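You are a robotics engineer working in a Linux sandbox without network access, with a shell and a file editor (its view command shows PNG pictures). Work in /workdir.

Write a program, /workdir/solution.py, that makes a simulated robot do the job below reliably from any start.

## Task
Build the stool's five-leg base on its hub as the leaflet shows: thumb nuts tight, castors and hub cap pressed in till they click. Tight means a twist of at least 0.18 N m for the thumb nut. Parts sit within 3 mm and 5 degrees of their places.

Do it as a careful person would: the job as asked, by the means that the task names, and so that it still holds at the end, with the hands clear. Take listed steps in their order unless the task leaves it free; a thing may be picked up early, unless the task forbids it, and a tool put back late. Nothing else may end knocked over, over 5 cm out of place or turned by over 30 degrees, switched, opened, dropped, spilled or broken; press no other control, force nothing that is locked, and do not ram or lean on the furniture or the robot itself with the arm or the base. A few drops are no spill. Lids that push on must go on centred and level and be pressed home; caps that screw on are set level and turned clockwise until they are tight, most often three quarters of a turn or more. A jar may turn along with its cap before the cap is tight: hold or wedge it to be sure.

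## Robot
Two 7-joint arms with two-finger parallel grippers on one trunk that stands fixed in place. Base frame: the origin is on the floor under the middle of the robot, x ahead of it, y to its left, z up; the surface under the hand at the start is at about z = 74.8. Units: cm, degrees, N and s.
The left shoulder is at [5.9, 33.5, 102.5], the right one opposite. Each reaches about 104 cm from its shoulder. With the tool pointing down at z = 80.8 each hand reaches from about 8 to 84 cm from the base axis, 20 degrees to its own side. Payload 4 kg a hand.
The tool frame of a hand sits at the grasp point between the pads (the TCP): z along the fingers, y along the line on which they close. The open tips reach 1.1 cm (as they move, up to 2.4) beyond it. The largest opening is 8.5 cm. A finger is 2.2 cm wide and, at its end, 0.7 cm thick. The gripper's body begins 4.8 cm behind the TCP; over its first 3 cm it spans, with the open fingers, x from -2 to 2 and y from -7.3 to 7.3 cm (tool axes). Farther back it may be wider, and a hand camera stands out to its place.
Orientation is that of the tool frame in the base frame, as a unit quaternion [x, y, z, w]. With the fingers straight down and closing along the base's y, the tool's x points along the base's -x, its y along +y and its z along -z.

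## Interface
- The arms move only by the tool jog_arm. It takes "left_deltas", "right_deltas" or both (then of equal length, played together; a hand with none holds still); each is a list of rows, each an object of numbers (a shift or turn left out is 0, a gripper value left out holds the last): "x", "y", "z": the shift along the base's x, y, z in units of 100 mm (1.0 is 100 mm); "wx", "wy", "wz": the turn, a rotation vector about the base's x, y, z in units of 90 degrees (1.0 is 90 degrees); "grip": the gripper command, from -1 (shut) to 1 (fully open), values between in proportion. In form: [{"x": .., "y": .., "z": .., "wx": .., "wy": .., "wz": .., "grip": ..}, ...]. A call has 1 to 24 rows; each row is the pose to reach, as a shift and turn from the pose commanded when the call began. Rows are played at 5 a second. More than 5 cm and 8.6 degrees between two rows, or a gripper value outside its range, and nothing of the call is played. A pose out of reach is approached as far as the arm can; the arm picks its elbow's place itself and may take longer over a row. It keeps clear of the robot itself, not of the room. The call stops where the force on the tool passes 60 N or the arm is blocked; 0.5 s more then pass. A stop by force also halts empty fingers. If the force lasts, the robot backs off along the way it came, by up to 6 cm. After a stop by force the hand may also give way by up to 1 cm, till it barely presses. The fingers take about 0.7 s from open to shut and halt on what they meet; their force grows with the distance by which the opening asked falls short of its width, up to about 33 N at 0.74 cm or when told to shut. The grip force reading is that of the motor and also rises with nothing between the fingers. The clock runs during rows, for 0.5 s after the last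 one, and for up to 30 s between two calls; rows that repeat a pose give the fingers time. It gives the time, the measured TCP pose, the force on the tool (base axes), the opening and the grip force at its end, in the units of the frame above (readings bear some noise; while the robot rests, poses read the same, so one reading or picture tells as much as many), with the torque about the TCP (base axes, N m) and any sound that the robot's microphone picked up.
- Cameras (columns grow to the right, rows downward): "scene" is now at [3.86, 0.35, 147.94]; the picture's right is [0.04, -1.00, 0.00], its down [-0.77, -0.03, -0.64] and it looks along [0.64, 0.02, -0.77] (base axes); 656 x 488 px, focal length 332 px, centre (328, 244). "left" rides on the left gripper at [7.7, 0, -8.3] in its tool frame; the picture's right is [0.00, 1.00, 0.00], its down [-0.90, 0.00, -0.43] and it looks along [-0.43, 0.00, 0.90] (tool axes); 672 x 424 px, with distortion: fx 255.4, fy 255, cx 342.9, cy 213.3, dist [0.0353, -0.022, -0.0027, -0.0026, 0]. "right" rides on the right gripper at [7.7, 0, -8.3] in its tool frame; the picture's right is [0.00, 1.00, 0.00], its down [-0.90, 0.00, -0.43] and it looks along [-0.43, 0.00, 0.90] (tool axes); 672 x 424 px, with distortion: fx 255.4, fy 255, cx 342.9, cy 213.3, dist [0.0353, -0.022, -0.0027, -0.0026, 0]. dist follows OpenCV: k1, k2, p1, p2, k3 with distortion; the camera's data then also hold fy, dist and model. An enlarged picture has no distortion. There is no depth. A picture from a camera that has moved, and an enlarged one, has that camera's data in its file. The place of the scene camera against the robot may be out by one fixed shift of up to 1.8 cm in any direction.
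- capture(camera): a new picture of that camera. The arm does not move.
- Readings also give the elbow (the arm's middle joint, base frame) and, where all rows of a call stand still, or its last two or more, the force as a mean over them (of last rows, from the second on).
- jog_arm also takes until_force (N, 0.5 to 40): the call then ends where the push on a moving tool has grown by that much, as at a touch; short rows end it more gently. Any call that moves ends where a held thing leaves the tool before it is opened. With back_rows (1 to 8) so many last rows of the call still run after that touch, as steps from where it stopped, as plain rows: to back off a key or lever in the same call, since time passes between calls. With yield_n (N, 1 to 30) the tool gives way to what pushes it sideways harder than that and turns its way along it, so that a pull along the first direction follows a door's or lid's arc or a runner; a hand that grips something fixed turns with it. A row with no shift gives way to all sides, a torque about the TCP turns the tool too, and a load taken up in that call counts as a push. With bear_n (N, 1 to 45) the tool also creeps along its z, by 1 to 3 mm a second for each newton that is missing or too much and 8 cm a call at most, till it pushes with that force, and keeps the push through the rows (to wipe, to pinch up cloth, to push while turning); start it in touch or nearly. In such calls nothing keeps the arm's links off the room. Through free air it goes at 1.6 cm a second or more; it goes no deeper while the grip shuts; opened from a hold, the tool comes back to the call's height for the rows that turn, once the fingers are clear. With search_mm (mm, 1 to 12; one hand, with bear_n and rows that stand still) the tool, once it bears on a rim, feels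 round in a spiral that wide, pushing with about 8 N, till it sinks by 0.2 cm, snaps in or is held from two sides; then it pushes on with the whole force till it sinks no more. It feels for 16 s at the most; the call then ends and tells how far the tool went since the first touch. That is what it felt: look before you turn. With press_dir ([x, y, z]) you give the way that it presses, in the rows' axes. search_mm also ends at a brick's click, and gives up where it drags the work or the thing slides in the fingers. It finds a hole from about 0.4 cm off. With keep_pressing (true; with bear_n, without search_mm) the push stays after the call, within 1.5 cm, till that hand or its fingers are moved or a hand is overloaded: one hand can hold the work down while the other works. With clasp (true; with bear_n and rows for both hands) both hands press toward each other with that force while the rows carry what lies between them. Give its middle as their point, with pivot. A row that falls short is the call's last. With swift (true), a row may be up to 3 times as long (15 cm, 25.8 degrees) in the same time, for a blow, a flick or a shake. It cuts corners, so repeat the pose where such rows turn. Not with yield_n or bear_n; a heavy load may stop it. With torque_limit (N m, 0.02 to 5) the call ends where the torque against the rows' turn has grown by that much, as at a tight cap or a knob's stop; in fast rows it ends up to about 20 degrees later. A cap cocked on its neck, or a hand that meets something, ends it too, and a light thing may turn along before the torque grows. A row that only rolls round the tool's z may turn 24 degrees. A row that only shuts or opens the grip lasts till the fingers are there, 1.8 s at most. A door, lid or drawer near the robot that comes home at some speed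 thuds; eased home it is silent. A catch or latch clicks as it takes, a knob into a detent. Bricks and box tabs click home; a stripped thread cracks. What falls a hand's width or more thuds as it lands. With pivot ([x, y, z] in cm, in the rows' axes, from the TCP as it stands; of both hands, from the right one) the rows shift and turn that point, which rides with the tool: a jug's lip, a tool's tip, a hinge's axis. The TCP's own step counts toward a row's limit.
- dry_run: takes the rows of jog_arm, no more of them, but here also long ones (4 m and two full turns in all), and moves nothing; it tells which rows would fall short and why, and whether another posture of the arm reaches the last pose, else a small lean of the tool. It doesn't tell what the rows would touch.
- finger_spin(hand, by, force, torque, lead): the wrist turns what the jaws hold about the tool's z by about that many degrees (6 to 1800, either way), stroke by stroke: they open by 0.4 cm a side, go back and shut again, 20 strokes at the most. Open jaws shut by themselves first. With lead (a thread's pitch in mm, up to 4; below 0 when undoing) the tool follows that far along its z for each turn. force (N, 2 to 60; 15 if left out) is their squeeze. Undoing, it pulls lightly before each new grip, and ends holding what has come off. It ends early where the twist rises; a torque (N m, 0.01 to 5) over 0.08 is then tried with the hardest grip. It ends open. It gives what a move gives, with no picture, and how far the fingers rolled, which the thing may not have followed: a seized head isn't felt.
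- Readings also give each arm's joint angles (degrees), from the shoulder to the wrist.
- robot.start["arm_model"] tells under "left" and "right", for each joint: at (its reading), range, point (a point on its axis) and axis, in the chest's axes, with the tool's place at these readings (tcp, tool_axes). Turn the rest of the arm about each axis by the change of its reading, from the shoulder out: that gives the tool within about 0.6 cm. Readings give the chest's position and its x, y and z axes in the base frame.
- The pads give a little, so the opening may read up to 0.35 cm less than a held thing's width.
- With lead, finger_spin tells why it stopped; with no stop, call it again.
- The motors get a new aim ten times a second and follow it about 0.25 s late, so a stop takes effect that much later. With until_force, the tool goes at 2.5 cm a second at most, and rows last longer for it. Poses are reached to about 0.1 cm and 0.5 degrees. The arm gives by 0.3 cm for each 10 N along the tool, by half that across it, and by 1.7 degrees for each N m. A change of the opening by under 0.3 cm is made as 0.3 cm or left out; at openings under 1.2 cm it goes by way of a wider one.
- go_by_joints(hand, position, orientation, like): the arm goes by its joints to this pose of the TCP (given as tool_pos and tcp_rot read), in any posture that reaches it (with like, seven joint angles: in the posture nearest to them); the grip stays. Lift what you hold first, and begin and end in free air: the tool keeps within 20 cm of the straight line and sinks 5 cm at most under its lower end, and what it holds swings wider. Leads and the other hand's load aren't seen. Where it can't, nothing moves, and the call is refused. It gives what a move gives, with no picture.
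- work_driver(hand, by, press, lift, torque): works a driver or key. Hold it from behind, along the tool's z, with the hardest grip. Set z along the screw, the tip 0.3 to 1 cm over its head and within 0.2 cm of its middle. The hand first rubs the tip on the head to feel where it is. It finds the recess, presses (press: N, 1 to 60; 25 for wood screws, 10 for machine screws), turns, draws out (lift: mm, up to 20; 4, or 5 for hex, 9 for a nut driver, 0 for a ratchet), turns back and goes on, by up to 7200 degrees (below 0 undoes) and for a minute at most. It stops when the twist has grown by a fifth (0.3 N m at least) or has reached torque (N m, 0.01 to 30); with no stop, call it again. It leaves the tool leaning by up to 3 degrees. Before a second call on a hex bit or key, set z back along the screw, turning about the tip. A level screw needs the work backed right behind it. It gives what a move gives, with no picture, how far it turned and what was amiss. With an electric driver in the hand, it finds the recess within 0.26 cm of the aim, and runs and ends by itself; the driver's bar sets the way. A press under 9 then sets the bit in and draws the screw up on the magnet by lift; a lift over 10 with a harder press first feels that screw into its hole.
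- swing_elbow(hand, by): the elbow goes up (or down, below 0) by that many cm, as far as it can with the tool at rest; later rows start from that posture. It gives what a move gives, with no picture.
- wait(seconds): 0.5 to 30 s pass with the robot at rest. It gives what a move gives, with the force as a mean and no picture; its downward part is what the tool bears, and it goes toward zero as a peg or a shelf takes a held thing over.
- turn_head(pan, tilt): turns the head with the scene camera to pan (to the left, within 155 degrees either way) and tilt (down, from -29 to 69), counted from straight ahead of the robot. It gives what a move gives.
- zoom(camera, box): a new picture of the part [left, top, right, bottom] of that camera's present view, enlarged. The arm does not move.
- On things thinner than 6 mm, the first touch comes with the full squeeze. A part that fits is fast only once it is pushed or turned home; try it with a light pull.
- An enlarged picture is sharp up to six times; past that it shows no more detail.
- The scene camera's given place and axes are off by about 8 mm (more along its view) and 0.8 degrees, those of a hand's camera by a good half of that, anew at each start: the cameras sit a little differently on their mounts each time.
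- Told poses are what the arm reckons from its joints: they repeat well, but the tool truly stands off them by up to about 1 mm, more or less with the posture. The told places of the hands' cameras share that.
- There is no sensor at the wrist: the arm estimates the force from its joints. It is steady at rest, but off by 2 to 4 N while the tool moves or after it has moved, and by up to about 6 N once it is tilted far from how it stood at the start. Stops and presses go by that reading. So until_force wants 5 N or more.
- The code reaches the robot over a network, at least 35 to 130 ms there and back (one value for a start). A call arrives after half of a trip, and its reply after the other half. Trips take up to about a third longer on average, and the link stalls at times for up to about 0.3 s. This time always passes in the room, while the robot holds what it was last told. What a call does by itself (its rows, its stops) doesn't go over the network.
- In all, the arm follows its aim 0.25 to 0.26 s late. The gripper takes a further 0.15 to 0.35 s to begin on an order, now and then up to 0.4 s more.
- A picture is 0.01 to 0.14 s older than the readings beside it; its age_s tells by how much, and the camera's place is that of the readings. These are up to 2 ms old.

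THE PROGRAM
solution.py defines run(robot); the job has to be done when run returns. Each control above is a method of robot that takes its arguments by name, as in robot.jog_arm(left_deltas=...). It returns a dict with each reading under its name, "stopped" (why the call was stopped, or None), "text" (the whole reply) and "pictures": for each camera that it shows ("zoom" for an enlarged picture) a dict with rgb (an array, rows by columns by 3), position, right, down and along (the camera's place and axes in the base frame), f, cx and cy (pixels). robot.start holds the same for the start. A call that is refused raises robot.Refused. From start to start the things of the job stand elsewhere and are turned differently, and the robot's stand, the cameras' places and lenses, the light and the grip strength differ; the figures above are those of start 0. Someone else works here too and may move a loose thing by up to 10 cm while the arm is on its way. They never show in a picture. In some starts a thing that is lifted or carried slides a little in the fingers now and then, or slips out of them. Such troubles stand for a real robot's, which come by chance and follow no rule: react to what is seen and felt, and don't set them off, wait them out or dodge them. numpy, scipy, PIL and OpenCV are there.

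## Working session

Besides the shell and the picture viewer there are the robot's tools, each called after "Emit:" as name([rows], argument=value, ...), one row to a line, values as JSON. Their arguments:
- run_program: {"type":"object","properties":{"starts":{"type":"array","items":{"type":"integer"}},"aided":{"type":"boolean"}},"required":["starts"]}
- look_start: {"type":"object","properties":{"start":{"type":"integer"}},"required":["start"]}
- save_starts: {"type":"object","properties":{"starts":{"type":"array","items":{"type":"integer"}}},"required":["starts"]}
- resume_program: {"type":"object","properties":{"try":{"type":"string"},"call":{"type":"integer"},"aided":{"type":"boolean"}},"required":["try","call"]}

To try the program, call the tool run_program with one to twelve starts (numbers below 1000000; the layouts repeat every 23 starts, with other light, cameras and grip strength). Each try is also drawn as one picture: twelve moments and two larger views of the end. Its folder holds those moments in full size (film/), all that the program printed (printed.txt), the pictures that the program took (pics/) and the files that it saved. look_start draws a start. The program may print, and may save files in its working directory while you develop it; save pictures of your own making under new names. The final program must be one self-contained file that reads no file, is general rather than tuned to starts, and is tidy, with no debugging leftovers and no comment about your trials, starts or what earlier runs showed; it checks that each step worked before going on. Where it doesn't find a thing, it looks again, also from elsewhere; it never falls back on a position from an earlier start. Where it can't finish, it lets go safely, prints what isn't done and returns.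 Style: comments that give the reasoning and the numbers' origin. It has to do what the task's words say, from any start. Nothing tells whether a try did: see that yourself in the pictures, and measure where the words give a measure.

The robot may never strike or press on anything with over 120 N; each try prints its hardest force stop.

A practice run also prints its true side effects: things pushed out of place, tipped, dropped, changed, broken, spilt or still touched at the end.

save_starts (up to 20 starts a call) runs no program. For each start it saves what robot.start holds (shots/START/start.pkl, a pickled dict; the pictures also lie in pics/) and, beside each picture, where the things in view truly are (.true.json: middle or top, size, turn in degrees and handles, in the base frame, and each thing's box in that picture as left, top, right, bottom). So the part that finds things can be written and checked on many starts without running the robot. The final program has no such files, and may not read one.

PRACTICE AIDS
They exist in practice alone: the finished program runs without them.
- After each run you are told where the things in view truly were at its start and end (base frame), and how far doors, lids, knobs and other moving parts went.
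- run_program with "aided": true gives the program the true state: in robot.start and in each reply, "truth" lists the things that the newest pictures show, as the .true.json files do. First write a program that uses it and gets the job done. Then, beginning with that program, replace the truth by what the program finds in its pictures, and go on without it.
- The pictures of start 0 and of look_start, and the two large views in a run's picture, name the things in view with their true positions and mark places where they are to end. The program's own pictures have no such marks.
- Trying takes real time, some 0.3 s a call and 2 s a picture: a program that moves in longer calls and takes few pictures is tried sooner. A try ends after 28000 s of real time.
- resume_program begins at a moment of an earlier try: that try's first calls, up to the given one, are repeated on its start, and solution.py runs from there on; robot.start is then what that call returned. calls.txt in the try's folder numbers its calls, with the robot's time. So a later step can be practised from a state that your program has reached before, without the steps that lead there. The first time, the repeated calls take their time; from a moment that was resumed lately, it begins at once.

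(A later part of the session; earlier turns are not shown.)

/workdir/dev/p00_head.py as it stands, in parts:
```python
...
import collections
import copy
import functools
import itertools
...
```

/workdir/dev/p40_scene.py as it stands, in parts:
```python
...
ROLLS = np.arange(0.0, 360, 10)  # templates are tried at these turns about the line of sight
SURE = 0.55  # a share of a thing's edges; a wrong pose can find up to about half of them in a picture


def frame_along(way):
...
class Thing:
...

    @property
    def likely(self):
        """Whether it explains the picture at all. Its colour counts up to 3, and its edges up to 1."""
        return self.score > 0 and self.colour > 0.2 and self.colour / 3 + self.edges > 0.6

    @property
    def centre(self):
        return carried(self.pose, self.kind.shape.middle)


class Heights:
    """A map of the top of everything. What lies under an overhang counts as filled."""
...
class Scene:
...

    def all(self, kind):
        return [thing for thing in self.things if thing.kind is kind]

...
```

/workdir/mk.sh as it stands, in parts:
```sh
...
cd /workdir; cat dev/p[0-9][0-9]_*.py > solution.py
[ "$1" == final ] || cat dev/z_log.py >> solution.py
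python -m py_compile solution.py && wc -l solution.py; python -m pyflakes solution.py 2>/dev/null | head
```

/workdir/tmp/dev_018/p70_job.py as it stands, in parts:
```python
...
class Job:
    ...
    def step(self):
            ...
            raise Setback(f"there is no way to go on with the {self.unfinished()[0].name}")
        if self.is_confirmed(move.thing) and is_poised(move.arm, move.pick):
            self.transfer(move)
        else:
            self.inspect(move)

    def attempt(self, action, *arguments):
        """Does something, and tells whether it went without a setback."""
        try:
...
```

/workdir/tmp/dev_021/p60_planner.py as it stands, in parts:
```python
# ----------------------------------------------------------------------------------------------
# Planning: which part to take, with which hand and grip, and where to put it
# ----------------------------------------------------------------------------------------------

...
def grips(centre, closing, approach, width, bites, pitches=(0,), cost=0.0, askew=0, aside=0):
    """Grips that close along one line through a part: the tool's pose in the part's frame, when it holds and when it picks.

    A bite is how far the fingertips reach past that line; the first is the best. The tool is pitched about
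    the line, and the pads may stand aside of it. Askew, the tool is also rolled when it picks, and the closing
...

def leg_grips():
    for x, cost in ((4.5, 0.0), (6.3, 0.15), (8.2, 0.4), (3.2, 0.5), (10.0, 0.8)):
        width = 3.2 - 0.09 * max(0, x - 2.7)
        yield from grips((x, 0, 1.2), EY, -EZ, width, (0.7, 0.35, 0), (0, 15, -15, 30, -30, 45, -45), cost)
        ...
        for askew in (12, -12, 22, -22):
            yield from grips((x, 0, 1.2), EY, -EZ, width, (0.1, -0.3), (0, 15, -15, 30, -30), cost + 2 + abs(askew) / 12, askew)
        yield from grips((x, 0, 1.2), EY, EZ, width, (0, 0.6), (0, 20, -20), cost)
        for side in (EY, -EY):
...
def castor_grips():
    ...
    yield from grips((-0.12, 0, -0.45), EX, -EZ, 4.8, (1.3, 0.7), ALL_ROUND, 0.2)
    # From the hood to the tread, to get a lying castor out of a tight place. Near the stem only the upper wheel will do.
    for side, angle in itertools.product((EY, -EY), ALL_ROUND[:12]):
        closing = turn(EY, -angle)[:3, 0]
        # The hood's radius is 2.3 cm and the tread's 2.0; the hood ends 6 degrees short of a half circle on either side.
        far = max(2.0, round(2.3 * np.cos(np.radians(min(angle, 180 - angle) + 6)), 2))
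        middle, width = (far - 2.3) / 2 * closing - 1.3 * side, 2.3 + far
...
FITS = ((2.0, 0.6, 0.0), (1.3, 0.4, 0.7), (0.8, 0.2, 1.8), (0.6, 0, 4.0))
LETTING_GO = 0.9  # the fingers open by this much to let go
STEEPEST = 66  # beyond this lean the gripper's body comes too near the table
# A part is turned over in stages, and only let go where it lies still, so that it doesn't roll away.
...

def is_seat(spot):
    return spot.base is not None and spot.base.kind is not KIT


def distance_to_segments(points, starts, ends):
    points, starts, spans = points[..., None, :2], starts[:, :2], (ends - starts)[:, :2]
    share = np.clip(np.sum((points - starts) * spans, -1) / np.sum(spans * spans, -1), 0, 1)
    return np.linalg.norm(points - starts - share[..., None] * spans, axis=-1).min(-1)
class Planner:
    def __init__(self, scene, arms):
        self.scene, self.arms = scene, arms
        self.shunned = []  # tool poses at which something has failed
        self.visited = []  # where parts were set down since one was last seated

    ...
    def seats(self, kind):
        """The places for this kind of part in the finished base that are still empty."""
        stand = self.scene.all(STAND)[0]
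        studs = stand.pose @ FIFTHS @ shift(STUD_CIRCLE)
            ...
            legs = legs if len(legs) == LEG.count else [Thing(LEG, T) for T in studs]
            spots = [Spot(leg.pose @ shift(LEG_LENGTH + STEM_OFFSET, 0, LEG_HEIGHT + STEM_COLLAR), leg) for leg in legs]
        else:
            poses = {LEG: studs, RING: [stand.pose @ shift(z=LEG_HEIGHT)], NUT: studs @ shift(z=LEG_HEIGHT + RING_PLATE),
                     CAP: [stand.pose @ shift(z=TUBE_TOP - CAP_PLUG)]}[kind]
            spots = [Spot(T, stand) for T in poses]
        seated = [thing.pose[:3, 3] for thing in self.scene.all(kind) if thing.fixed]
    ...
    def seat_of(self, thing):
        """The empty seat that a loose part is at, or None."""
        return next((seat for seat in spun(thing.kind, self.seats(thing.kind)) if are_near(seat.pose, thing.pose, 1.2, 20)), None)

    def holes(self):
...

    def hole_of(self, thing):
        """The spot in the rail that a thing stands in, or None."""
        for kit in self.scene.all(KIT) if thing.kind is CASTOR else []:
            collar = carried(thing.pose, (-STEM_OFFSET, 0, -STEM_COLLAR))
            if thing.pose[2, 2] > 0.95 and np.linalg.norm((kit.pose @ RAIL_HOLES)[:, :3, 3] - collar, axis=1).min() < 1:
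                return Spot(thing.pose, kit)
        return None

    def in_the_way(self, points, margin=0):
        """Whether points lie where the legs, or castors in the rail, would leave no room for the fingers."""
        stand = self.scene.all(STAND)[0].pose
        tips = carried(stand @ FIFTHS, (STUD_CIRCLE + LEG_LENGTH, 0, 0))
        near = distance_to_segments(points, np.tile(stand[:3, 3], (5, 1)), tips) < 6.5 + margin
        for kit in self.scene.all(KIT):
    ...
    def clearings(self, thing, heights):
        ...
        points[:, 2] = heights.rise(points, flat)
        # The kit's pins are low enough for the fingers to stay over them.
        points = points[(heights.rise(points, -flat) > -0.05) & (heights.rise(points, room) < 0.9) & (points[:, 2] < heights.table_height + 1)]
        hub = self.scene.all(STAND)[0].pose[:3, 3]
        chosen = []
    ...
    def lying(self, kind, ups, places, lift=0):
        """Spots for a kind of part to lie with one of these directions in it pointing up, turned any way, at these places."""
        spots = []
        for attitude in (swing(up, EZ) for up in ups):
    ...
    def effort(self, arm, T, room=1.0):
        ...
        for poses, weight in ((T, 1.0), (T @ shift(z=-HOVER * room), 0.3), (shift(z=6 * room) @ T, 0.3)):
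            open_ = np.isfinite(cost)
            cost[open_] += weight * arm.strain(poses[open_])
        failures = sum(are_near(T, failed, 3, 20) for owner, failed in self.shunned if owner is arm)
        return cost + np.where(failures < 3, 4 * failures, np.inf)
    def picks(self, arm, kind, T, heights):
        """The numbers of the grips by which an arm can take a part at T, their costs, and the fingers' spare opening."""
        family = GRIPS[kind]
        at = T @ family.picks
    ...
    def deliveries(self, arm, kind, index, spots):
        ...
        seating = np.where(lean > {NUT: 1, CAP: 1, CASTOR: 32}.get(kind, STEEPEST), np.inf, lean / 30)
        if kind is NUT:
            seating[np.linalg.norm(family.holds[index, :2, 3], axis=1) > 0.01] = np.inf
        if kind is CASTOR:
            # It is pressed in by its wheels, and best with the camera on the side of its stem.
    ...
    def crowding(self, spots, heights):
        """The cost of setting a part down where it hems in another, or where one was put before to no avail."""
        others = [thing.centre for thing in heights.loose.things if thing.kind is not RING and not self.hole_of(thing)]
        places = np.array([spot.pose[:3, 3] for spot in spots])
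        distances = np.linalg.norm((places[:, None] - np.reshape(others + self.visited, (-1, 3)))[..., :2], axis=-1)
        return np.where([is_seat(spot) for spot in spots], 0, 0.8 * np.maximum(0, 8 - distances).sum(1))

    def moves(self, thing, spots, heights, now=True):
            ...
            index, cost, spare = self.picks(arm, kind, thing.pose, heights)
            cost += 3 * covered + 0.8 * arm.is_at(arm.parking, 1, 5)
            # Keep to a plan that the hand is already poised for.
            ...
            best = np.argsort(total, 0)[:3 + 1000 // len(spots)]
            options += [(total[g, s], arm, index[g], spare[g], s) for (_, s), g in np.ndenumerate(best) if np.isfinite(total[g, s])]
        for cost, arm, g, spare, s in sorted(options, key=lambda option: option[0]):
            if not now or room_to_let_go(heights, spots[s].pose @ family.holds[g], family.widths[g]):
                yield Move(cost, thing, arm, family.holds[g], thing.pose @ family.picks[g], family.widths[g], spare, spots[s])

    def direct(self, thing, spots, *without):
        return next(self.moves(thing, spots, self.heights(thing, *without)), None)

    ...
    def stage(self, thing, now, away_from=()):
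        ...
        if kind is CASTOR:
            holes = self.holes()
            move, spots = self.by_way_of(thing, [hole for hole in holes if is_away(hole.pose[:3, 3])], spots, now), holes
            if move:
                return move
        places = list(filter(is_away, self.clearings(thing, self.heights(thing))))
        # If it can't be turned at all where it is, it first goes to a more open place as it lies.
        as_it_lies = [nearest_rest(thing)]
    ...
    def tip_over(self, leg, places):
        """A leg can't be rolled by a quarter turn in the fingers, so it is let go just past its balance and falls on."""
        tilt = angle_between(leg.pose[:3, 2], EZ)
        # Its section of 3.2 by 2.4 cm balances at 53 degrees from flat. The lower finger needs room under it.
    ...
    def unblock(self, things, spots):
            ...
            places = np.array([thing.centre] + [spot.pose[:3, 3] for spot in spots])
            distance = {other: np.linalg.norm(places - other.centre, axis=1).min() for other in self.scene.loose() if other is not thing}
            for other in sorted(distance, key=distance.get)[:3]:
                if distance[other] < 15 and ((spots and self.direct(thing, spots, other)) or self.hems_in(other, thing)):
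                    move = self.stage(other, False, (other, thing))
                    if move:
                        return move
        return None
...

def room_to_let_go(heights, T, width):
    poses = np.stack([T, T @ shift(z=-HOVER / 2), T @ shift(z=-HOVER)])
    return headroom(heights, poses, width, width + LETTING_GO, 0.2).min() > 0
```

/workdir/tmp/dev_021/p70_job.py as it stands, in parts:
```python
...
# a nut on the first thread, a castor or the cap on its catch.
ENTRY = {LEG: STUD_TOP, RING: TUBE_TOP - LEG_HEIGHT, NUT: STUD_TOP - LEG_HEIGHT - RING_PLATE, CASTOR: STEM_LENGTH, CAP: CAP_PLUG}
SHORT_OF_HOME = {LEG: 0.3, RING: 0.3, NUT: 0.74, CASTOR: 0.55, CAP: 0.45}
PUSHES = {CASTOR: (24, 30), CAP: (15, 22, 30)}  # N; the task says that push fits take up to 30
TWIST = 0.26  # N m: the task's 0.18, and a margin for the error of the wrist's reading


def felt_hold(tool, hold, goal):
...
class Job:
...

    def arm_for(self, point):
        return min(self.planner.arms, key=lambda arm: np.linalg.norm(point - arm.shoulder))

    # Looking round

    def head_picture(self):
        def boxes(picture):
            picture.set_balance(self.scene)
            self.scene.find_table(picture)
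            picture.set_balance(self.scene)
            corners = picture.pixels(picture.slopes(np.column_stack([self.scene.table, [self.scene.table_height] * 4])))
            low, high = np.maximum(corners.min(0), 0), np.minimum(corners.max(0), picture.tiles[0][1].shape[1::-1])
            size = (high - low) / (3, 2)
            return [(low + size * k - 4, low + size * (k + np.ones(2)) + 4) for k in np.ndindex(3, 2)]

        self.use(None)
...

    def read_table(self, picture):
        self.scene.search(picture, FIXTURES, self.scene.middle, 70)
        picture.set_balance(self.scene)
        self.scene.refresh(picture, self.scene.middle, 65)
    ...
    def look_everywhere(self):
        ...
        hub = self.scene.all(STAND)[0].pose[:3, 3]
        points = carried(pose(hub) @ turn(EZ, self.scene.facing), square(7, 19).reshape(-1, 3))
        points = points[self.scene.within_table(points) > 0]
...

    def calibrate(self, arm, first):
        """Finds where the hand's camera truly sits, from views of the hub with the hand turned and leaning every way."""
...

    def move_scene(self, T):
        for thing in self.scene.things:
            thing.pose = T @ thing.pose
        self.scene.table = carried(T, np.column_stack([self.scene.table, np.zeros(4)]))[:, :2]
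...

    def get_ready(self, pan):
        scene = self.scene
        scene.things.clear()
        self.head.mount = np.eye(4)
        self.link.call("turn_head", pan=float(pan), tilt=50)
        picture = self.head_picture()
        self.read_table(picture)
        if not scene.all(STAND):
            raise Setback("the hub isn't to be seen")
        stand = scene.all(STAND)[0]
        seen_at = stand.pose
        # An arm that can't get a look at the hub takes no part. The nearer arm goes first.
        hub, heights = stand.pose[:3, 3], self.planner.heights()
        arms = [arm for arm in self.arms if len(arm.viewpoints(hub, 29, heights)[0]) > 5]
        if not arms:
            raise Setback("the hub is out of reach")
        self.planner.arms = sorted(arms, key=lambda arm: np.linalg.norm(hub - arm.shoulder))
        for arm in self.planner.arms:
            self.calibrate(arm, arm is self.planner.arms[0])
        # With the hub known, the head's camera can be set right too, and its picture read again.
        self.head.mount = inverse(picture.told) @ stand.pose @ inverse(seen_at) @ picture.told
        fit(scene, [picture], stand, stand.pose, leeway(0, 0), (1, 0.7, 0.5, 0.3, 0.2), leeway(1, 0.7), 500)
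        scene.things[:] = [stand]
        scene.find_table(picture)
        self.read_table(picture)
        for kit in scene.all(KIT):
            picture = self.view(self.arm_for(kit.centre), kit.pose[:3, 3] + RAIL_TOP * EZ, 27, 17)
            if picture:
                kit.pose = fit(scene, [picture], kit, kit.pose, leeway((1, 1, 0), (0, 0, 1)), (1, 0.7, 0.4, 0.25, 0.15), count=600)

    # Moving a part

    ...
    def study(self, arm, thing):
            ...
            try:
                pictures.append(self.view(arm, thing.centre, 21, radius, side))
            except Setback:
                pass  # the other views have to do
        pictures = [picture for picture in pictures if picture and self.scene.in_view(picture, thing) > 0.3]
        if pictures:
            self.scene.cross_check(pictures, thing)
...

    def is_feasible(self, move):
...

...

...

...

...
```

```bash
cd /workdir; cat > tmp/e3.py <<'E'
exec(open('/workdir/tmp/ed.py').read())
f='p60_planner.py'
sub(f,'''# Planning: which part to take, with which hand and grip, and where to put it
''','''# Planning: which part to take, with which hand and grip, and where to put it. Costs only rank
# the choices; they are set by judgement, on a scale where a hand that leans by 40 degrees costs 1.
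''')
sub(f,'''    """Grips that close along one line through a part: the tool's pose in the part's frame, when it holds and when it picks.

''','''    """Grips that close along one line through a part: the tool's pose in the part's frame, holding and picking.

''')
sub(f,'''def leg_grips():
''','''def leg_grips():
    """Across the tapering sides, best between the stud's hole and the leg's balance."""
''')
sub(f,'''            yield from grips((x, 0, 1.2), EY, -EZ, width, (0.1, -0.3), (0, 15, -15, 30, -30), cost + 2 + abs(askew) / 12, askew)
''','''            price = cost + 2 + abs(askew) / 12
            yield from grips((x, 0, 1.2), EY, -EZ, width, (0.1, -0.3), (0, 15, -15, 30, -30), price, askew)
''')
sub(f,'''    # From the hood to the tread, to get a lying castor out of a tight place. Near the stem only the upper wheel will do.
''','''    # From the hood to the tread, to get a lying castor out of a tight place.
    # Near the stem only the upper wheel will do.
''')
sub(f,'''        # The hood's radius is 2.3 cm and the tread's 2.0; the hood ends 6 degrees short of a half circle on either side.
''','''        # The hood's radius is 2.3 cm and the tread's 2.0; each end of the hood is 6 degrees short of a half circle.
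''')
sub(f,'''LETTING_GO = 0.9  # the fingers open by this much to let go
''','''LETTING_GO = 0.9  # the fingers open by this much to let go: more than the pads' give, yet little beside a neighbour
''')
sub(f,'''def is_seat(spot):
''','''def is_seat(spot):
    """Whether a spot is a part's place in the finished base."""
''')
sub(f,'''def distance_to_segments(points, starts, ends):
''','''def distance_to_segments(points, starts, ends):
    """How far points are from the nearest of these lines, as seen from above."""
''')
sub(f,'''        self.shunned = []  # tool poses at which something has failed
''','''        self.shunned = []  # the arms and tool poses with which something has failed
''')
sub(f,'''            spots = [Spot(leg.pose @ shift(LEG_LENGTH + STEM_OFFSET, 0, LEG_HEIGHT + STEM_COLLAR), leg) for leg in legs]
        else:
            poses = {LEG: studs, RING: [stand.pose @ shift(z=LEG_HEIGHT)], NUT: studs @ shift(z=LEG_HEIGHT + RING_PLATE),
                     CAP: [stand.pose @ shift(z=TUBE_TOP - CAP_PLUG)]}[kind]
''','''            trailing = shift(LEG_LENGTH + STEM_OFFSET, 0, LEG_HEIGHT + STEM_COLLAR)
            spots = [Spot(leg.pose @ trailing, leg) for leg in legs]
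        else:
            poses = {LEG: studs,
                     RING: [stand.pose @ shift(z=LEG_HEIGHT)],
                     NUT: studs @ shift(z=LEG_HEIGHT + RING_PLATE),
                     CAP: [stand.pose @ shift(z=TUBE_TOP - CAP_PLUG)]}[kind]
''')
sub(f,'''        return next((seat for seat in spun(thing.kind, self.seats(thing.kind)) if are_near(seat.pose, thing.pose, 1.2, 20)), None)
''','''        seats = spun(thing.kind, self.seats(thing.kind))
        return next((seat for seat in seats if are_near(seat.pose, thing.pose, 1.2, 20)), None)
''')
fn(f,'hole_of','''    def hole_of(self, thing):
        """The spot in the rail that a thing stands in, or None."""
        if thing.kind is not CASTOR or angle_between(thing.pose[:3, 2], EZ) > 18:
            return None
        collar = carried(thing.pose, (-STEM_OFFSET, 0, -STEM_COLLAR))
        for kit in self.scene.all(KIT):
            if np.linalg.norm((kit.pose @ RAIL_HOLES)[:, :3, 3] - collar, axis=1).min() < 1:
                return Spot(thing.pose, kit)
        return None
''')
sub(f,'''        near = distance_to_segments(points, np.tile''','''        # Half a leg or the rail, half a castor, and an open finger come to about 6 cm.
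        near = distance_to_segments(points, np.tile''')
sub(f,'''        # The kit's pins are low enough for the fingers to stay over them.
        points = points[(heights.rise(points, -flat) > -0.05) & (heights.rise(points, room) < 0.9) & (points[:, 2] < heights.table_height + 1)]
''','''        # The table and the kit's board will do. The board's pins are low enough for the fingers to stay over them.
        level = (heights.rise(points, -flat) > -0.05) & (points[:, 2] < heights.table_height + 1)
        points = points[level & (heights.rise(points, room) < 0.9)]
''')
sub(f,'''        """Spots for a kind of part to lie with one of these directions in it pointing up, turned any way, at these places."""
''','''        """Spots for a part to lie at these places, turned any way, with one of these directions in it pointing up."""
''')
sub(f,'''            open_ = np.isfinite(cost)
            cost[open_] += weight * arm.strain(poses[open_])
''','''            possible = np.isfinite(cost)
            cost[possible] += weight * arm.strain(poses[possible])
        # What has failed once is tried again only for want of better, and not after the third time.
''')
sub(f,'''        """The numbers of the grips by which an arm can take a part at T, their costs, and the fingers' spare opening."""
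''','''        """The numbers of the grips by which an arm can take a part at T, their costs, and the spare openings."""
''')
sub(f,'''        if kind is NUT:
            seating[np''','''        if kind is NUT:
            # Nor can it be turned in a grip that is off its axis.
            seating[np''')
sub(f,'''        others = [thing.centre for thing in heights.loose.things if thing.kind is not RING and not self.hole_of(thing)]
        places = np.array([spot.pose[:3, 3] for spot in spots])
        distances = np.linalg.norm((places[:, None] - np.reshape(others + self.visited, (-1, 3)))[..., :2], axis=-1)
''','''        others = [thing.centre for thing in heights.loose.things if thing.kind is not RING and not self.hole_of(thing)]
        places = np.array([spot.pose[:3, 3] for spot in spots])
        distances = np.linalg.norm((places[:, None] - np.reshape(others + self.visited, (-1, 3)))[..., :2], axis=-1)
        # Two castors with an open finger between them need about 8 cm.
''')
sub(f,'''            cost += 3 * covered + 0.8 * arm.is_at''','''            # A part that lies under another comes later, and changing hands takes time.
            cost += 3 * covered + 0.8 * arm.is_at''')
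sub(f,'''            options += [(total[g, s], arm, index[g], spare[g], s) for (_, s), g in np.ndenumerate(best) if np.isfinite(total[g, s])]
        for cost, arm, g, spare, s in sorted(options, key=lambda option: option[0]):
            if not now or room_to_let_go(heights, spots[s].pose @ family.holds[g], family.widths[g]):
                yield Move(cost, thing, arm, family.holds[g], thing.pose @ family.picks[g], family.widths[g], spare, spots[s])

    def direct(self, thing, spots, *without):
''','''            options += [(total[g, s], arm, index[g], spare[g], spots[s])
                        for (_, s), g in np.ndenumerate(best) if np.isfinite(total[g, s])]
        for cost, arm, grip, spare, spot in sorted(options, key=lambda option: option[0]):
            hold, width = family.holds[grip], family.widths[grip]
            if not now or room_to_let_go(heights, spot.pose @ hold, width):
                yield Move(cost, thing, arm, hold, thing.pose @ family.picks[grip], width, spare, spot)

    def direct(self, thing, spots, *without):
        """The cheapest way to take a thing to one of the spots in one go, supposing some others gone, or None."""
''')
sub(f,'''            holes = self.holes()
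            move, spots = self.by_way_of(thing, [hole for hole in holes if is_away(hole.pose[:3, 3])], spots, now), holes
            if move:
                return move
''','''            holes = self.holes()
            move = self.by_way_of(thing, [hole for hole in holes if is_away(hole.pose[:3, 3])], spots, now)
            if move:
                return move
            spots = holes
''')
sub(f,'''        """A leg can't be rolled by a quarter turn in the fingers, so it is let go just past its balance and falls on."""
''','''        """A leg can't be rolled by a quarter turn in the fingers, so it is let go past its balance and tips on."""
''')
sub(f,'''            distance = {other: np.linalg.norm(places - other.centre, axis=1).min() for other in self.scene.loose() if other is not thing}
            for other in sorted(distance, key=distance.get)[:3]:
                if distance[other] < 15 and ((spots and self.direct(thing, spots, other)) or self.hems_in(other, thing)):
                    move = self.stage(other, False, (other, thing))
''','''            distance = {other: np.linalg.norm(places - other.centre, axis=1).min()
                        for other in self.scene.loose() if other is not thing}
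            for other in sorted((other for other in distance if distance[other] < 15), key=distance.get)[:3]:
                if (spots and self.direct(thing, spots, other)) or self.hems_in(other, thing):
                    move = self.stage(other, False, (other, thing))
''')
sub(f,'''def room_to_let_go(heights, T, width):
''','''def room_to_let_go(heights, T, width):
    """Whether the fingers can open at tool pose T, and back off from there."""
''')

f='p70_job.py'
sub(f,'''ENTRY = {LEG: STUD_TOP, RING: TUBE_TOP - LEG_HEIGHT, NUT: STUD_TOP - LEG_HEIGHT - RING_PLATE, CASTOR: STEM_LENGTH, CAP: CAP_PLUG}
''','''ENTRY = {LEG: STUD_TOP, RING: TUBE_TOP - LEG_HEIGHT, NUT: STUD_TOP - LEG_HEIGHT - RING_PLATE,
         CASTOR: STEM_LENGTH, CAP: CAP_PLUG}
''')
sub(f,'''TWIST = 0.26  # N m: the task's 0.18, and a margin for the error of the wrist's reading
''','''TWIST = 0.26  # N m: the task's 0.18, and a margin for the error of the wrist's reading
TOLERANCE = 0.3, 5  # cm and degrees, from the task's text
''')
sub(f,'''    def arm_for(self, point):
''','''    def arm_for(self, point):
        """The nearer one of the arms that take part."""
''')
sub(f,'''    def head_picture(self):
        def boxes(picture):
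            picture.set_balance(self.scene)
            self.scene.find_table(picture)
            picture.set_balance(self.scene)
            corners = picture.pixels(picture.slopes(np.column_stack([self.scene.table, [self.scene.table_height] * 4])))
''','''    def head_picture(self):
        """A picture of the whole table with the arms out of the way, enlarged in six parts."""
        scene = self.scene

        def boxes(picture):
            picture.set_balance(scene)
            scene.find_table(picture)
            picture.set_balance(scene)
            corners = picture.pixels(picture.slopes(np.column_stack([scene.table, np.full(4, scene.table_height)])))
''')
sub(f,'''    def read_table(self, picture):
''','''    def read_table(self, picture):
        """Finds the fixtures first, as their wood helps to balance the colours for the parts."""
''')
sub(f,'''        points = carried(pose(hub) @ turn(EZ, self.scene.facing)''','''        # Each look covers 15 cm round its point, so points 19 cm apart leave no gaps.
        points = carried(pose(hub) @ turn(EZ, self.scene.facing)''')
fn(f,'calibrate','''    def views_of_hub(self, arm):
        """Six pictures of the hub, from two distances, with the hand turned and leaning as differently as it can."""
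        hub, heights, views = self.scene.hub, self.planner.heights(), []
        for distance in (29, 22) * 3:
            poses, cost = arm.viewpoints(hub, distance, heights)
            if views:
                cost -= np.min([angle_between(poses[:, :3, 0], T[:3, 0]) / 60
                                + angle_between(poses[:, :3, 2], T[:3, 2]) / 25 for T in views], 0)
            views += [poses[np.argmin(cost)]] if len(poses) else []
        self.use(arm)
        pictures = []
        for T in sorted(views, key=lambda T: arm.posture(T).roll):
            self.attempt(arm.travel, T, heights)  # if the arm falls short, a view from there serves as well
            pictures.append(arm.look(self.scene, hub, 9))
        return pictures

    def calibrate(self, arm, first):
        """Finds where the hand's camera truly sits: only from its true place do all views of the hub agree.

        The first arm also fixes where the hub is, and the second how far its own reckoning is off from that.
        """
        scene, stand, pictures = self.scene, self.scene.stand, self.views_of_hub(arm)
        if first:
            # By the task's figures the head's camera may be 3 cm out, and a hand's by 0.7 cm and 0.7 degrees.
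            T = fit(scene, pictures, stand, stand.pose, leeway(2, (0, 0, 2)), (4, 4, 3, 2, 1.5), count=200)
            self.move_scene(T @ inverse(stand.pose))
            for picture in pictures:
                picture.set_balance(scene)
        T = fit(scene, pictures, stand, stand.pose, leeway(1, (0, 0, 1)) if first else leeway(0.2, 0),
                (2, 2, 1.5, 1, 0.7, 0.5, 0.3, 0.2, 0.15, 0.1, 0.1), leeway(0.7, 0.7), 500)
        shown, length = np.sum([edge_evidence(scene, picture, stand, T) for picture in pictures], 0)
        if shown < SHOWN * length:
            arm.camera.mount = np.eye(4)
            raise Setback(f"the {arm.name} camera's pictures of the hub don't agree")
        if first:
            self.move_scene(T @ inverse(stand.pose))
        else:
            arm.offset += (stand.pose - T)[:3, 3]
''')
sub(f,'''    def move_scene(self, T):
''','''    def move_scene(self, T):
        """Corrects everything that was seen by the same shift and turn."""
''')
fn(f,'get_ready','''    def get_ready(self, pan):
        """Finds the things on the table, with the head turned this way, and sets all three cameras right."""
        scene = self.scene
        scene.things.clear()
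        self.head.mount = np.eye(4)
        self.link.call("turn_head", pan=float(pan), tilt=50)
        picture = self.head_picture()
        self.read_table(picture)
        if not scene.all(STAND):
            raise Setback("the hub isn't to be seen")
        stand, seen_at = scene.stand, scene.stand.pose
        # An arm that can hardly get a look at the hub takes no part. The nearer arm goes first.
        arms = [arm for arm in self.arms if len(arm.viewpoints(scene.hub, 29, self.planner.heights())[0]) > 5]
        if not arms:
            raise Setback("the hub is out of reach")
        self.planner.arms = sorted(arms, key=lambda arm: np.linalg.norm(scene.hub - arm.shoulder))
        for arm in self.planner.arms:
            self.calibrate(arm, arm is self.planner.arms[0])
        # With the hub known, the head's camera can be set right too, and its picture read again.
        self.head.mount = inverse(picture.told) @ stand.pose @ inverse(seen_at) @ picture.told
        fit(scene, [picture], stand, stand.pose, leeway(0, 0), (1, 0.7, 0.5, 0.3, 0.2), leeway(1, 0.7), 500)
        scene.things[:] = [stand]
        scene.find_table(picture)
        self.read_table(picture)
        # Castors will be stood in the kit's rail, so that has to be known as well as the hub.
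        for kit in scene.all(KIT):
            picture = self.view(self.arm_for(kit.centre), kit.pose[:3, 3] + RAIL_TOP * EZ, 27, 17)
            if picture:
                spread = leeway((1, 1, 0), (0, 0, 1))
                kit.pose = fit(scene, [picture], kit, kit.pose, spread, (1, 0.7, 0.4, 0.25, 0.15), count=600)
''')
sub(f,"hub = self.scene.all(STAND)[0].pose[:3, 3]","hub = self.scene.hub",0)
sub('p60_planner.py',"hub = self.scene.all(STAND)[0].pose[:3, 3]","hub = self.scene.hub")
sub('p60_planner.py',"self.scene.all(STAND)[0]","self.scene.stand",0)
sub('p40_scene.py','''    def all(self, kind):
''','''    @property
    def stand(self):
        return self.all(STAND)[0]

    @property
    def hub(self):
        """The middle of the hub's disc."""
        return self.stand.pose[:3, 3]

    def all(self, kind):
''')
sub('p40_scene.py','''can find up to about half of them in a picture
''','''can find up to about half of them in a picture
SHOWN = 0.35  # less will do to confirm a pose that is expected, since a quarter of any edges are found by chance
''')
sub(f,'''            try:
                pictures.append(self.view(arm, thing.centre, 21, radius, side))
            except Setback:
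                pass  # the other views have to do
''','''            with contextlib.suppress(Setback):  # if a view is out of reach, the others have to do
                pictures.append(self.view(arm, thing.centre, 21, radius, side))
''')
sub('p00_head.py','import copy\n','import contextlib\nimport copy\n')
sub(f,'''    def is_feasible(self, move):
''','''    def is_feasible(self, move):
        """Whether the robot agrees that the arm can make a move. If not, the pose that is to blame is shunned."""
''')
sub(f,'''    def is_confirmed(self, thing):
        # Only a castor that lies on a wheel's face or stands in the rail is sure to be read rightly from one side.
        plain = thing.kind is not CASTOR or abs(thing.pose[2, 1]) > 0.7 or self.planner.hole_of(thing)
        return self.last_look is not None and thing.seen_in is self.last_look and (thing.known or (plain and thing.trust > SURE))
''','''    def is_confirmed(self, thing):
        """Whether the hand's last look showed a part well enough to take it."""
        # Only a castor that lies on a wheel's face or stands in the rail is sure to be read rightly from one side.
        plain = thing.kind is not CASTOR or abs(thing.pose[2, 1]) > 0.7 or self.planner.hole_of(thing)
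        fresh = self.last_look is not None and thing.seen_in is self.last_look
        return fresh and (thing.known or (plain and thing.trust > SURE))
''')
sub(f,'''            arm.grip(0)
            if abs''','''            arm.grip(0)
            # The fingers stop at the part's width, give or take the pads' 0.3 cm, only if they have it as planned.
            if abs''')
sub(f,'''        return arm.move(target, 0.3, until_force=11) or (arm.move(target, 0.2, until_force=7))
''','''        return arm.move(target, 0.3, until_force=11) or arm.move(target, 0.2, until_force=7)
''')
fn(f,'sight_in','''    def sight_in(self, arm, thing, hold, spot):
        """From one picture over the spot: how the part sits in the fingers now, and where exactly it has to go."""
        scene, kind, tool = self.scene, thing.kind, arm.tool
        thing.pose = tool @ inverse(hold)
        picture = arm.look(scene, (thing.centre + spot.pose[:3, 3]) / 2, kind.shape.radius + 2.5)
        # The pads fix the part along their line. It can slide between them, most easily downward, and turn
        # about that line; but a castor's turn can't be told from the wheels' side, where its stem is hidden.
        told = not (kind is CASTOR and hold[0, 0] > 0.7)
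        little = leeway((0.08, 0.04, 0.15), (0.7, 1.5 * told, 2), tool, tool)
        much = leeway((0.4, 0.05, 0.7), (3, 10 * told, 5), tool, tool)
        kept = fit(scene, [picture], thing, thing.pose, little, (0.3, 0.2, 0.12, 0.08))
        slid = fit(scene, [picture], thing, thing.pose, much, (1, 1, 0.7, 0.4, 0.2, 0.12, 0.08))
        shares = [edge_share(scene, picture, thing, T) for T in (kept, slid)]
        if max(shares) < 0.3:
            raise Setback(f"the {kind.name} doesn't sit in the fingers as it should")
        # A freer fit always finds a few more edges, so it has to be clearly better.
        thing.pose = slid if shares[1] > shares[0] + 0.08 else kept
        goal = spot.pose
        if spot.base:
            # The arm's own reckoning is up to a millimetre out, and differently so in each posture.
            base, spread = spot.base, leeway((0.12, 0.12, 0.03), (0, 0, 0.15))
            seen = fit(scene, [picture.cropped()], base, base.pose, spread, (0.3, 0.2, 0.12, 0.08), count=1200)
            goal = seen @ inverse(base.pose) @ goal
        if kind in (NUT, CAP):
            goal = goal @ turn(EZ, step_of(inverse(goal) @ thing.pose)[5])
        return inverse(thing.pose) @ tool, goal
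''')
sub(f,'''        arm.move(shift(z=-0.3) @ goal @ hold, 0.17, until_force=6)
''','''        # A stop needs 5 N or more to be told from the reading's error; short rows keep the touch gentle.
        arm.move(shift(z=-0.3) @ goal @ hold, 0.17, until_force=6)
''')
sub(f,'''    def drive_home(self, arm, kind, spot):
''','''    def drive_home(self, arm, kind, spot):
        """Gives the full push to a castor or cap that has caught in its seat unheard."""
''')
sub(f,'''        # The nut has six turns to go, and a call makes two or more.
''','''        # The nut has six turns to go at 1 mm a turn, and a call makes two or more.
''')
sub(f,'''    def let_go(self, arm, width):
''','''    def let_go(self, arm, width):
        """Opens the fingers a little and backs off along them."""
''')
sub(f,'''    def deliver(self, move, spot):
        arm, thing, hold, kind = move.arm, move.thing, move.hold, move.thing.kind
''','''    def deliver(self, move, spot):
        """Carries the held part to a spot and puts it there, looking anew before each of three attempts."""
        arm, thing, hold, kind = move.arm, move.thing, move.hold, move.thing.kind
        push_fit = is_seat(spot) and kind in PUSHES
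''')
sub(f,'''and (not is_seat(spot) or kind not in PUSHES or self.press_home(arm, kind)):''','''and (not push_fit or self.press_home(arm, kind)):''')
sub(f,'''        self.leave(move, spot, goal, 0.3, 5)
''','''        self.leave(move, spot, goal, *TOLERANCE)
''')
sub(f,'''        """Tightens a nut, lets go of the part, and looks whether it sits within so many cm and degrees of its goal."""
''','''        """Tightens a nut, lets go of the part, and looks whether it is within so many cm and degrees of its goal."""
''')
sub(f,'''        share = np.divide(*edge_evidence(self.scene, picture, thing, T))
        away = np.linalg.norm(carried(T - goal, thing.kind.shape.middle))
        return share > 0.35 and away < length and turned_apart(thing.kind, T, goal) < degrees
''','''        shown = edge_share(self.scene, picture, thing, T) > SHOWN
        away = np.linalg.norm(carried(T - goal, thing.kind.shape.middle))
        return shown and away < length and turned_apart(thing.kind, T, goal) < degrees
''')
sub(f,'''    def transfer(self, move):
''','''    def transfer(self, move):
        """Makes a move with the hand that hovers before its part. What won't go in is put back where it was."""
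''')
sub(f,'''        """A part that doesn't come along is either wedged, or has caught in its seat and is now driven fully home."""
''','''        """A part that doesn't come along is wedged, or has caught in its seat and is now driven fully home."""
''')
sub(f,'''    def step(self):
''','''    def step(self):
        """Plans from what is known, and then either looks at the part that is next or moves it."""
''')
sub(f,'''                if (thing.kind is kind or self.planner.in_the_way(thing.centre)) and not (thing.known or self.was_studied(thing)):
                    return self.study(self.arm_for(thing.centre), thing)
''','''                matters = thing.kind is kind or self.planner.in_the_way(thing.centre)
                if matters and not (thing.known or self.was_studied(thing)):
                    self.study(self.arm_for(thing.centre), thing)
                    return
''')
sub(f,'''        if not (self.is_confirmed(move.thing) and is_poised(move.arm, move.pick)):
            return self.inspect(move)
        self.transfer(move)
        if kind not in self.unfinished():
            self.review()
''','''        if self.is_confirmed(move.thing) and is_poised(move.arm, move.pick):
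            self.transfer(move)
        else:
            self.inspect(move)
        if kind not in self.unfinished():
            self.review()
''')
sub(f,'''    def build(self):
''','''    def build(self):
        """Works till the base is built or there is no getting further. After a setback it looks round afresh."""
''')
E
python tmp/e3.py; awk 'length>120 {print FILENAME": "FNR": "length}' dev/p[0-9]*.py
cat > tmp/lint.py <<'E'
import ast,builtins,symtable,re,collections,sys
src=open('/workdir/solution.py').read().split('# ======================= dev')[0]
tree=ast.parse(src); top=symtable.symtable(src,'s','exec')
G={s.get_name() for s in top.get_symbols() if s.is_assigned() or s.is_imported() or s.is_namespace()}
def walk(t):
    for s in t.get_symbols():
        if s.is_global() and s.is_referenced() and s.get_name() not in G and not hasattr(builtins,s.get_name()): print('undefined',s.get_name(),t.get_name())
    for c in t.get_children(): walk(c)
walk(top)
uses=collections.Counter([n.id for n in ast.walk(tree) if isinstance(n,ast.Name) and isinstance(n.ctx,ast.Load)]+[n.attr for n in ast.walk(tree) if isinstance(n,ast.Attribute) and isinstance(n.ctx,ast.Load)])
for g in G:
    if not uses[g] and g!='run': print('unused global',g)
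for n in ast.walk(tree):
    if isinstance(n,ast.FunctionDef):
        if not uses[n.name] and not n.name.startswith('__') and n.name!='run': print('unused def',n.name)
        loads={m.id for m in ast.walk(n) if isinstance(m,ast.Name) and isinstance(m.ctx,ast.Load)}
        for v in {m.id for m in ast.walk(n) if isinstance(m,ast.Name) and isinstance(m.ctx,ast.Store)}|{a.arg for a in n.args.args}:
            if v not in loads and v!='_': print('unused local',v,n.name)
    if isinstance(n,ast.Attribute) and isinstance(n.ctx,ast.Store) and not uses[n.attr]: print('unused attr',n.attr)
for k,l in enumerate(src.split('\n'),1):
    if len(l)>120 or l!=l.rstrip(): print('line',k,len(l))
E
sed -i 's/python -m pyflakes solution.py 2>\/dev\/null | head/python tmp\/lint.py/' mk.sh; ./mk.sh
```

```text
2370 solution.py
unused local self lying
unused local self lift
unused local self lower
unused local self drive_home
unused local self let_go
unused local self attempt
```

```bash
cd /workdir; cat > tmp/e4.py <<'E'
exec(open('/workdir/tmp/ed.py').read())
sub('p70_job.py','''        except Setback as setback:
            print(setback)
            return False
''','''        except (Setback, ValueError) as setback:  # numpy raises the latter if there is nothing to reckon with
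            print(setback)
            return False
''')
sub('z_log.py','''    if 'file' not in k: _log('PRINT', *a)
''','''    if 'file' not in k: _log('PRINT', *a)
    if a and isinstance(a[0], ValueError): _log('VALUEERROR', _tb.format_exc())
''')
E
python tmp/e4.py; ./mk.sh >/dev/null; cat > tmp/v4.py <<'E'
exec(open('/workdir/dev/lab.py').read())
for run,st,n,c in ((21,35,70,(48.8,-26)),(21,35,112,(62,-37)),(21,35,143,(42,-31)),(21,35,173,(65,-29)),(21,41,153,None),(21,41,162,None)):
    sc,pic,d=look(run,st,n); old={id(t):t for t in sc.loose()}; before=[(t.kind,t.centre,t.trust) for t in sc.loose()]
    c=np.array([*c,76.]) if c else (d['tool']@shift(z=8))[:3,3]
    sc.refresh(pic,c,13)
    print(st,n,'new',[desc(t) for t in sc.loose() if min([np.linalg.norm(t.centre-x) for k,x,_ in before if k is t.kind]+[9])>.6],'gone',[(k.name,x.round(1),e) for k,x,e in before if min([np.linalg.norm(t.centre-x) for t in sc.loose(k)]+[9])>.6])
E
python tmp/v4.py; python tmp/t6.py
```

```text
35 70 new ['castor[ 57.2 -31.3  77.8]/7 s122.3 c2.51 e0.63'] gone [('castor', array([ 56. , -29.9,  80.3]), np.float64(0.33705896093448795))]
35 112 new [] gone []
35 143 new [] gone []
35 173 new [] gone []
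41 153 new [] gone []
0 t8 n17 hub [51.  4.] 0 c2.8 e0.51 kit [ 52. -21.] 0 c2.3 e0.62 leaflet [78.  4.] 0 c0.7 e0.50
1 t9 n17 kit [ 53. -31.] 0 c2.4 e0.45 hub [52. -5.] 1 c2.5 e0.30 leaflet [80. -7.] 0 c0.8 e0.51
     clamp ring@[44.9, -43.4, 76.2] d[-0.6  0.7  0.9] tilt 7/7 dy 0 c2.6 e0.60
2 t9 n17 kit [ 48. -26.] -0 c2.4 e0.56 hub [46. -1.] 0 c2.7 e0.43 leaflet [72. -5.] -1 c0.9 e0.51
3 t8 n17 kit [ 53. -20.] -1 c2.5 e0.57 hub [52.  5.] -2 c2.6 e0.35 leaflet [80.  4.] -1 c0.8 e0.59
     thumb nut@[69.2, -30.2, 76.0] d[ 0.8 -0.3 -0.8] tilt 0/0 dy 0 c3.0 e0.89
     thumb nut@[68.4, -39.5, 76.0] d[ 0.7 -0.5 -0.8] tilt 0/0 dy 0 c2.9 e0.91
4 t9 n17 hub [56. 10.] -1 c2.8 e0.47 kit [ 57. -14.] -1 c2.3 e0.72 leaflet [82. 13.] -1 c0.9 e0.62
5 t9 n17 kit [ 64. -27.] -0 c2.4 e0.55 hub [62. -2.] 0 c2.7 e0.57 leaflet [89. -5.] 2 c0.7 e0.85
6 t9 n17 kit [ 47. -25.] 0 c2.4 e0.68 hub [46. -1.] -0 c2.8 e0.60 leaflet [73.  1.] 2 c0.9 e0.93
7 t8 n17 kit [62. -9.] -0 c2.3 e0.71 hub [61. 15.] 0 c2.7 e0.49 leaflet [84. 25.] -5 c0.9 e0.72
8 t10 n17 kit [ 52. -25.] 1 c2.3 e0.54 hub [50.  1.] 3 c2.7 e0.37 leaflet [78.  2.] 2 c0.8 e0.55
9 t11 n17 kit [ 55. -25.] 1 c2.2 e0.41 hub [54. -1.] -1 c2.6 e0.34 leaflet [80. -2.] 0 c0.8 e0.50
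     leg@[74.4, 29.2, 75.2] d[-0.7 -0.5  0.6] tilt 7/0 dy -3 c2.1 e0.67
     castor@[44.4, -23.7, 78.1] d[-0.8  0.5  0.5] tilt 47/5 dy 0 c2.0 e0.50
10 t10 n17 kit [ 62. -26.] -1 c2.2 e0.59 hub [61. -1.] -1 c2.6 e0.30 leaflet [81.  9.] 0 c1.1 e0.49
11 t9 n17 kit [ 64. -27.] -0 c2.3 e0.64 hub [62. -2.] -0 c2.6 e0.56 leaflet [89. -7.] -3 c0.8 e0.72Traceback (most recent call last):
  File "/workdir/tmp/v4.py", line 4, in <module>
    c=np.array([*c,76.]) if c else (d['tool']@shift(z=8))[:3,3]
                                    ~~~~~~~~~^~~~~~~~~~~
ValueError: matmul: Input operand 0 does not have enough dimensions (has 0, gufunc core with signature (n?,k),(k,m?)->(n?,m?) requires 1)
```

```bash
cd /workdir; timeout 560 python tmp/t10.py 12 0 10
```

```text
0 27 moves 19s
1 25 moves 17s
2 26 moves 25s
3 24 moves 12s
4 27 moves 21s
5 28 moves 26s
6 25 moves 17s
7 26 moves 18s
8 27 moves 35s
9 25 moves 15s
    castor    r [ 76. -17.]/90->[ 55. -26.] kit c14.3 sp0.6 w4.3 lean 30/64 t0.7
```

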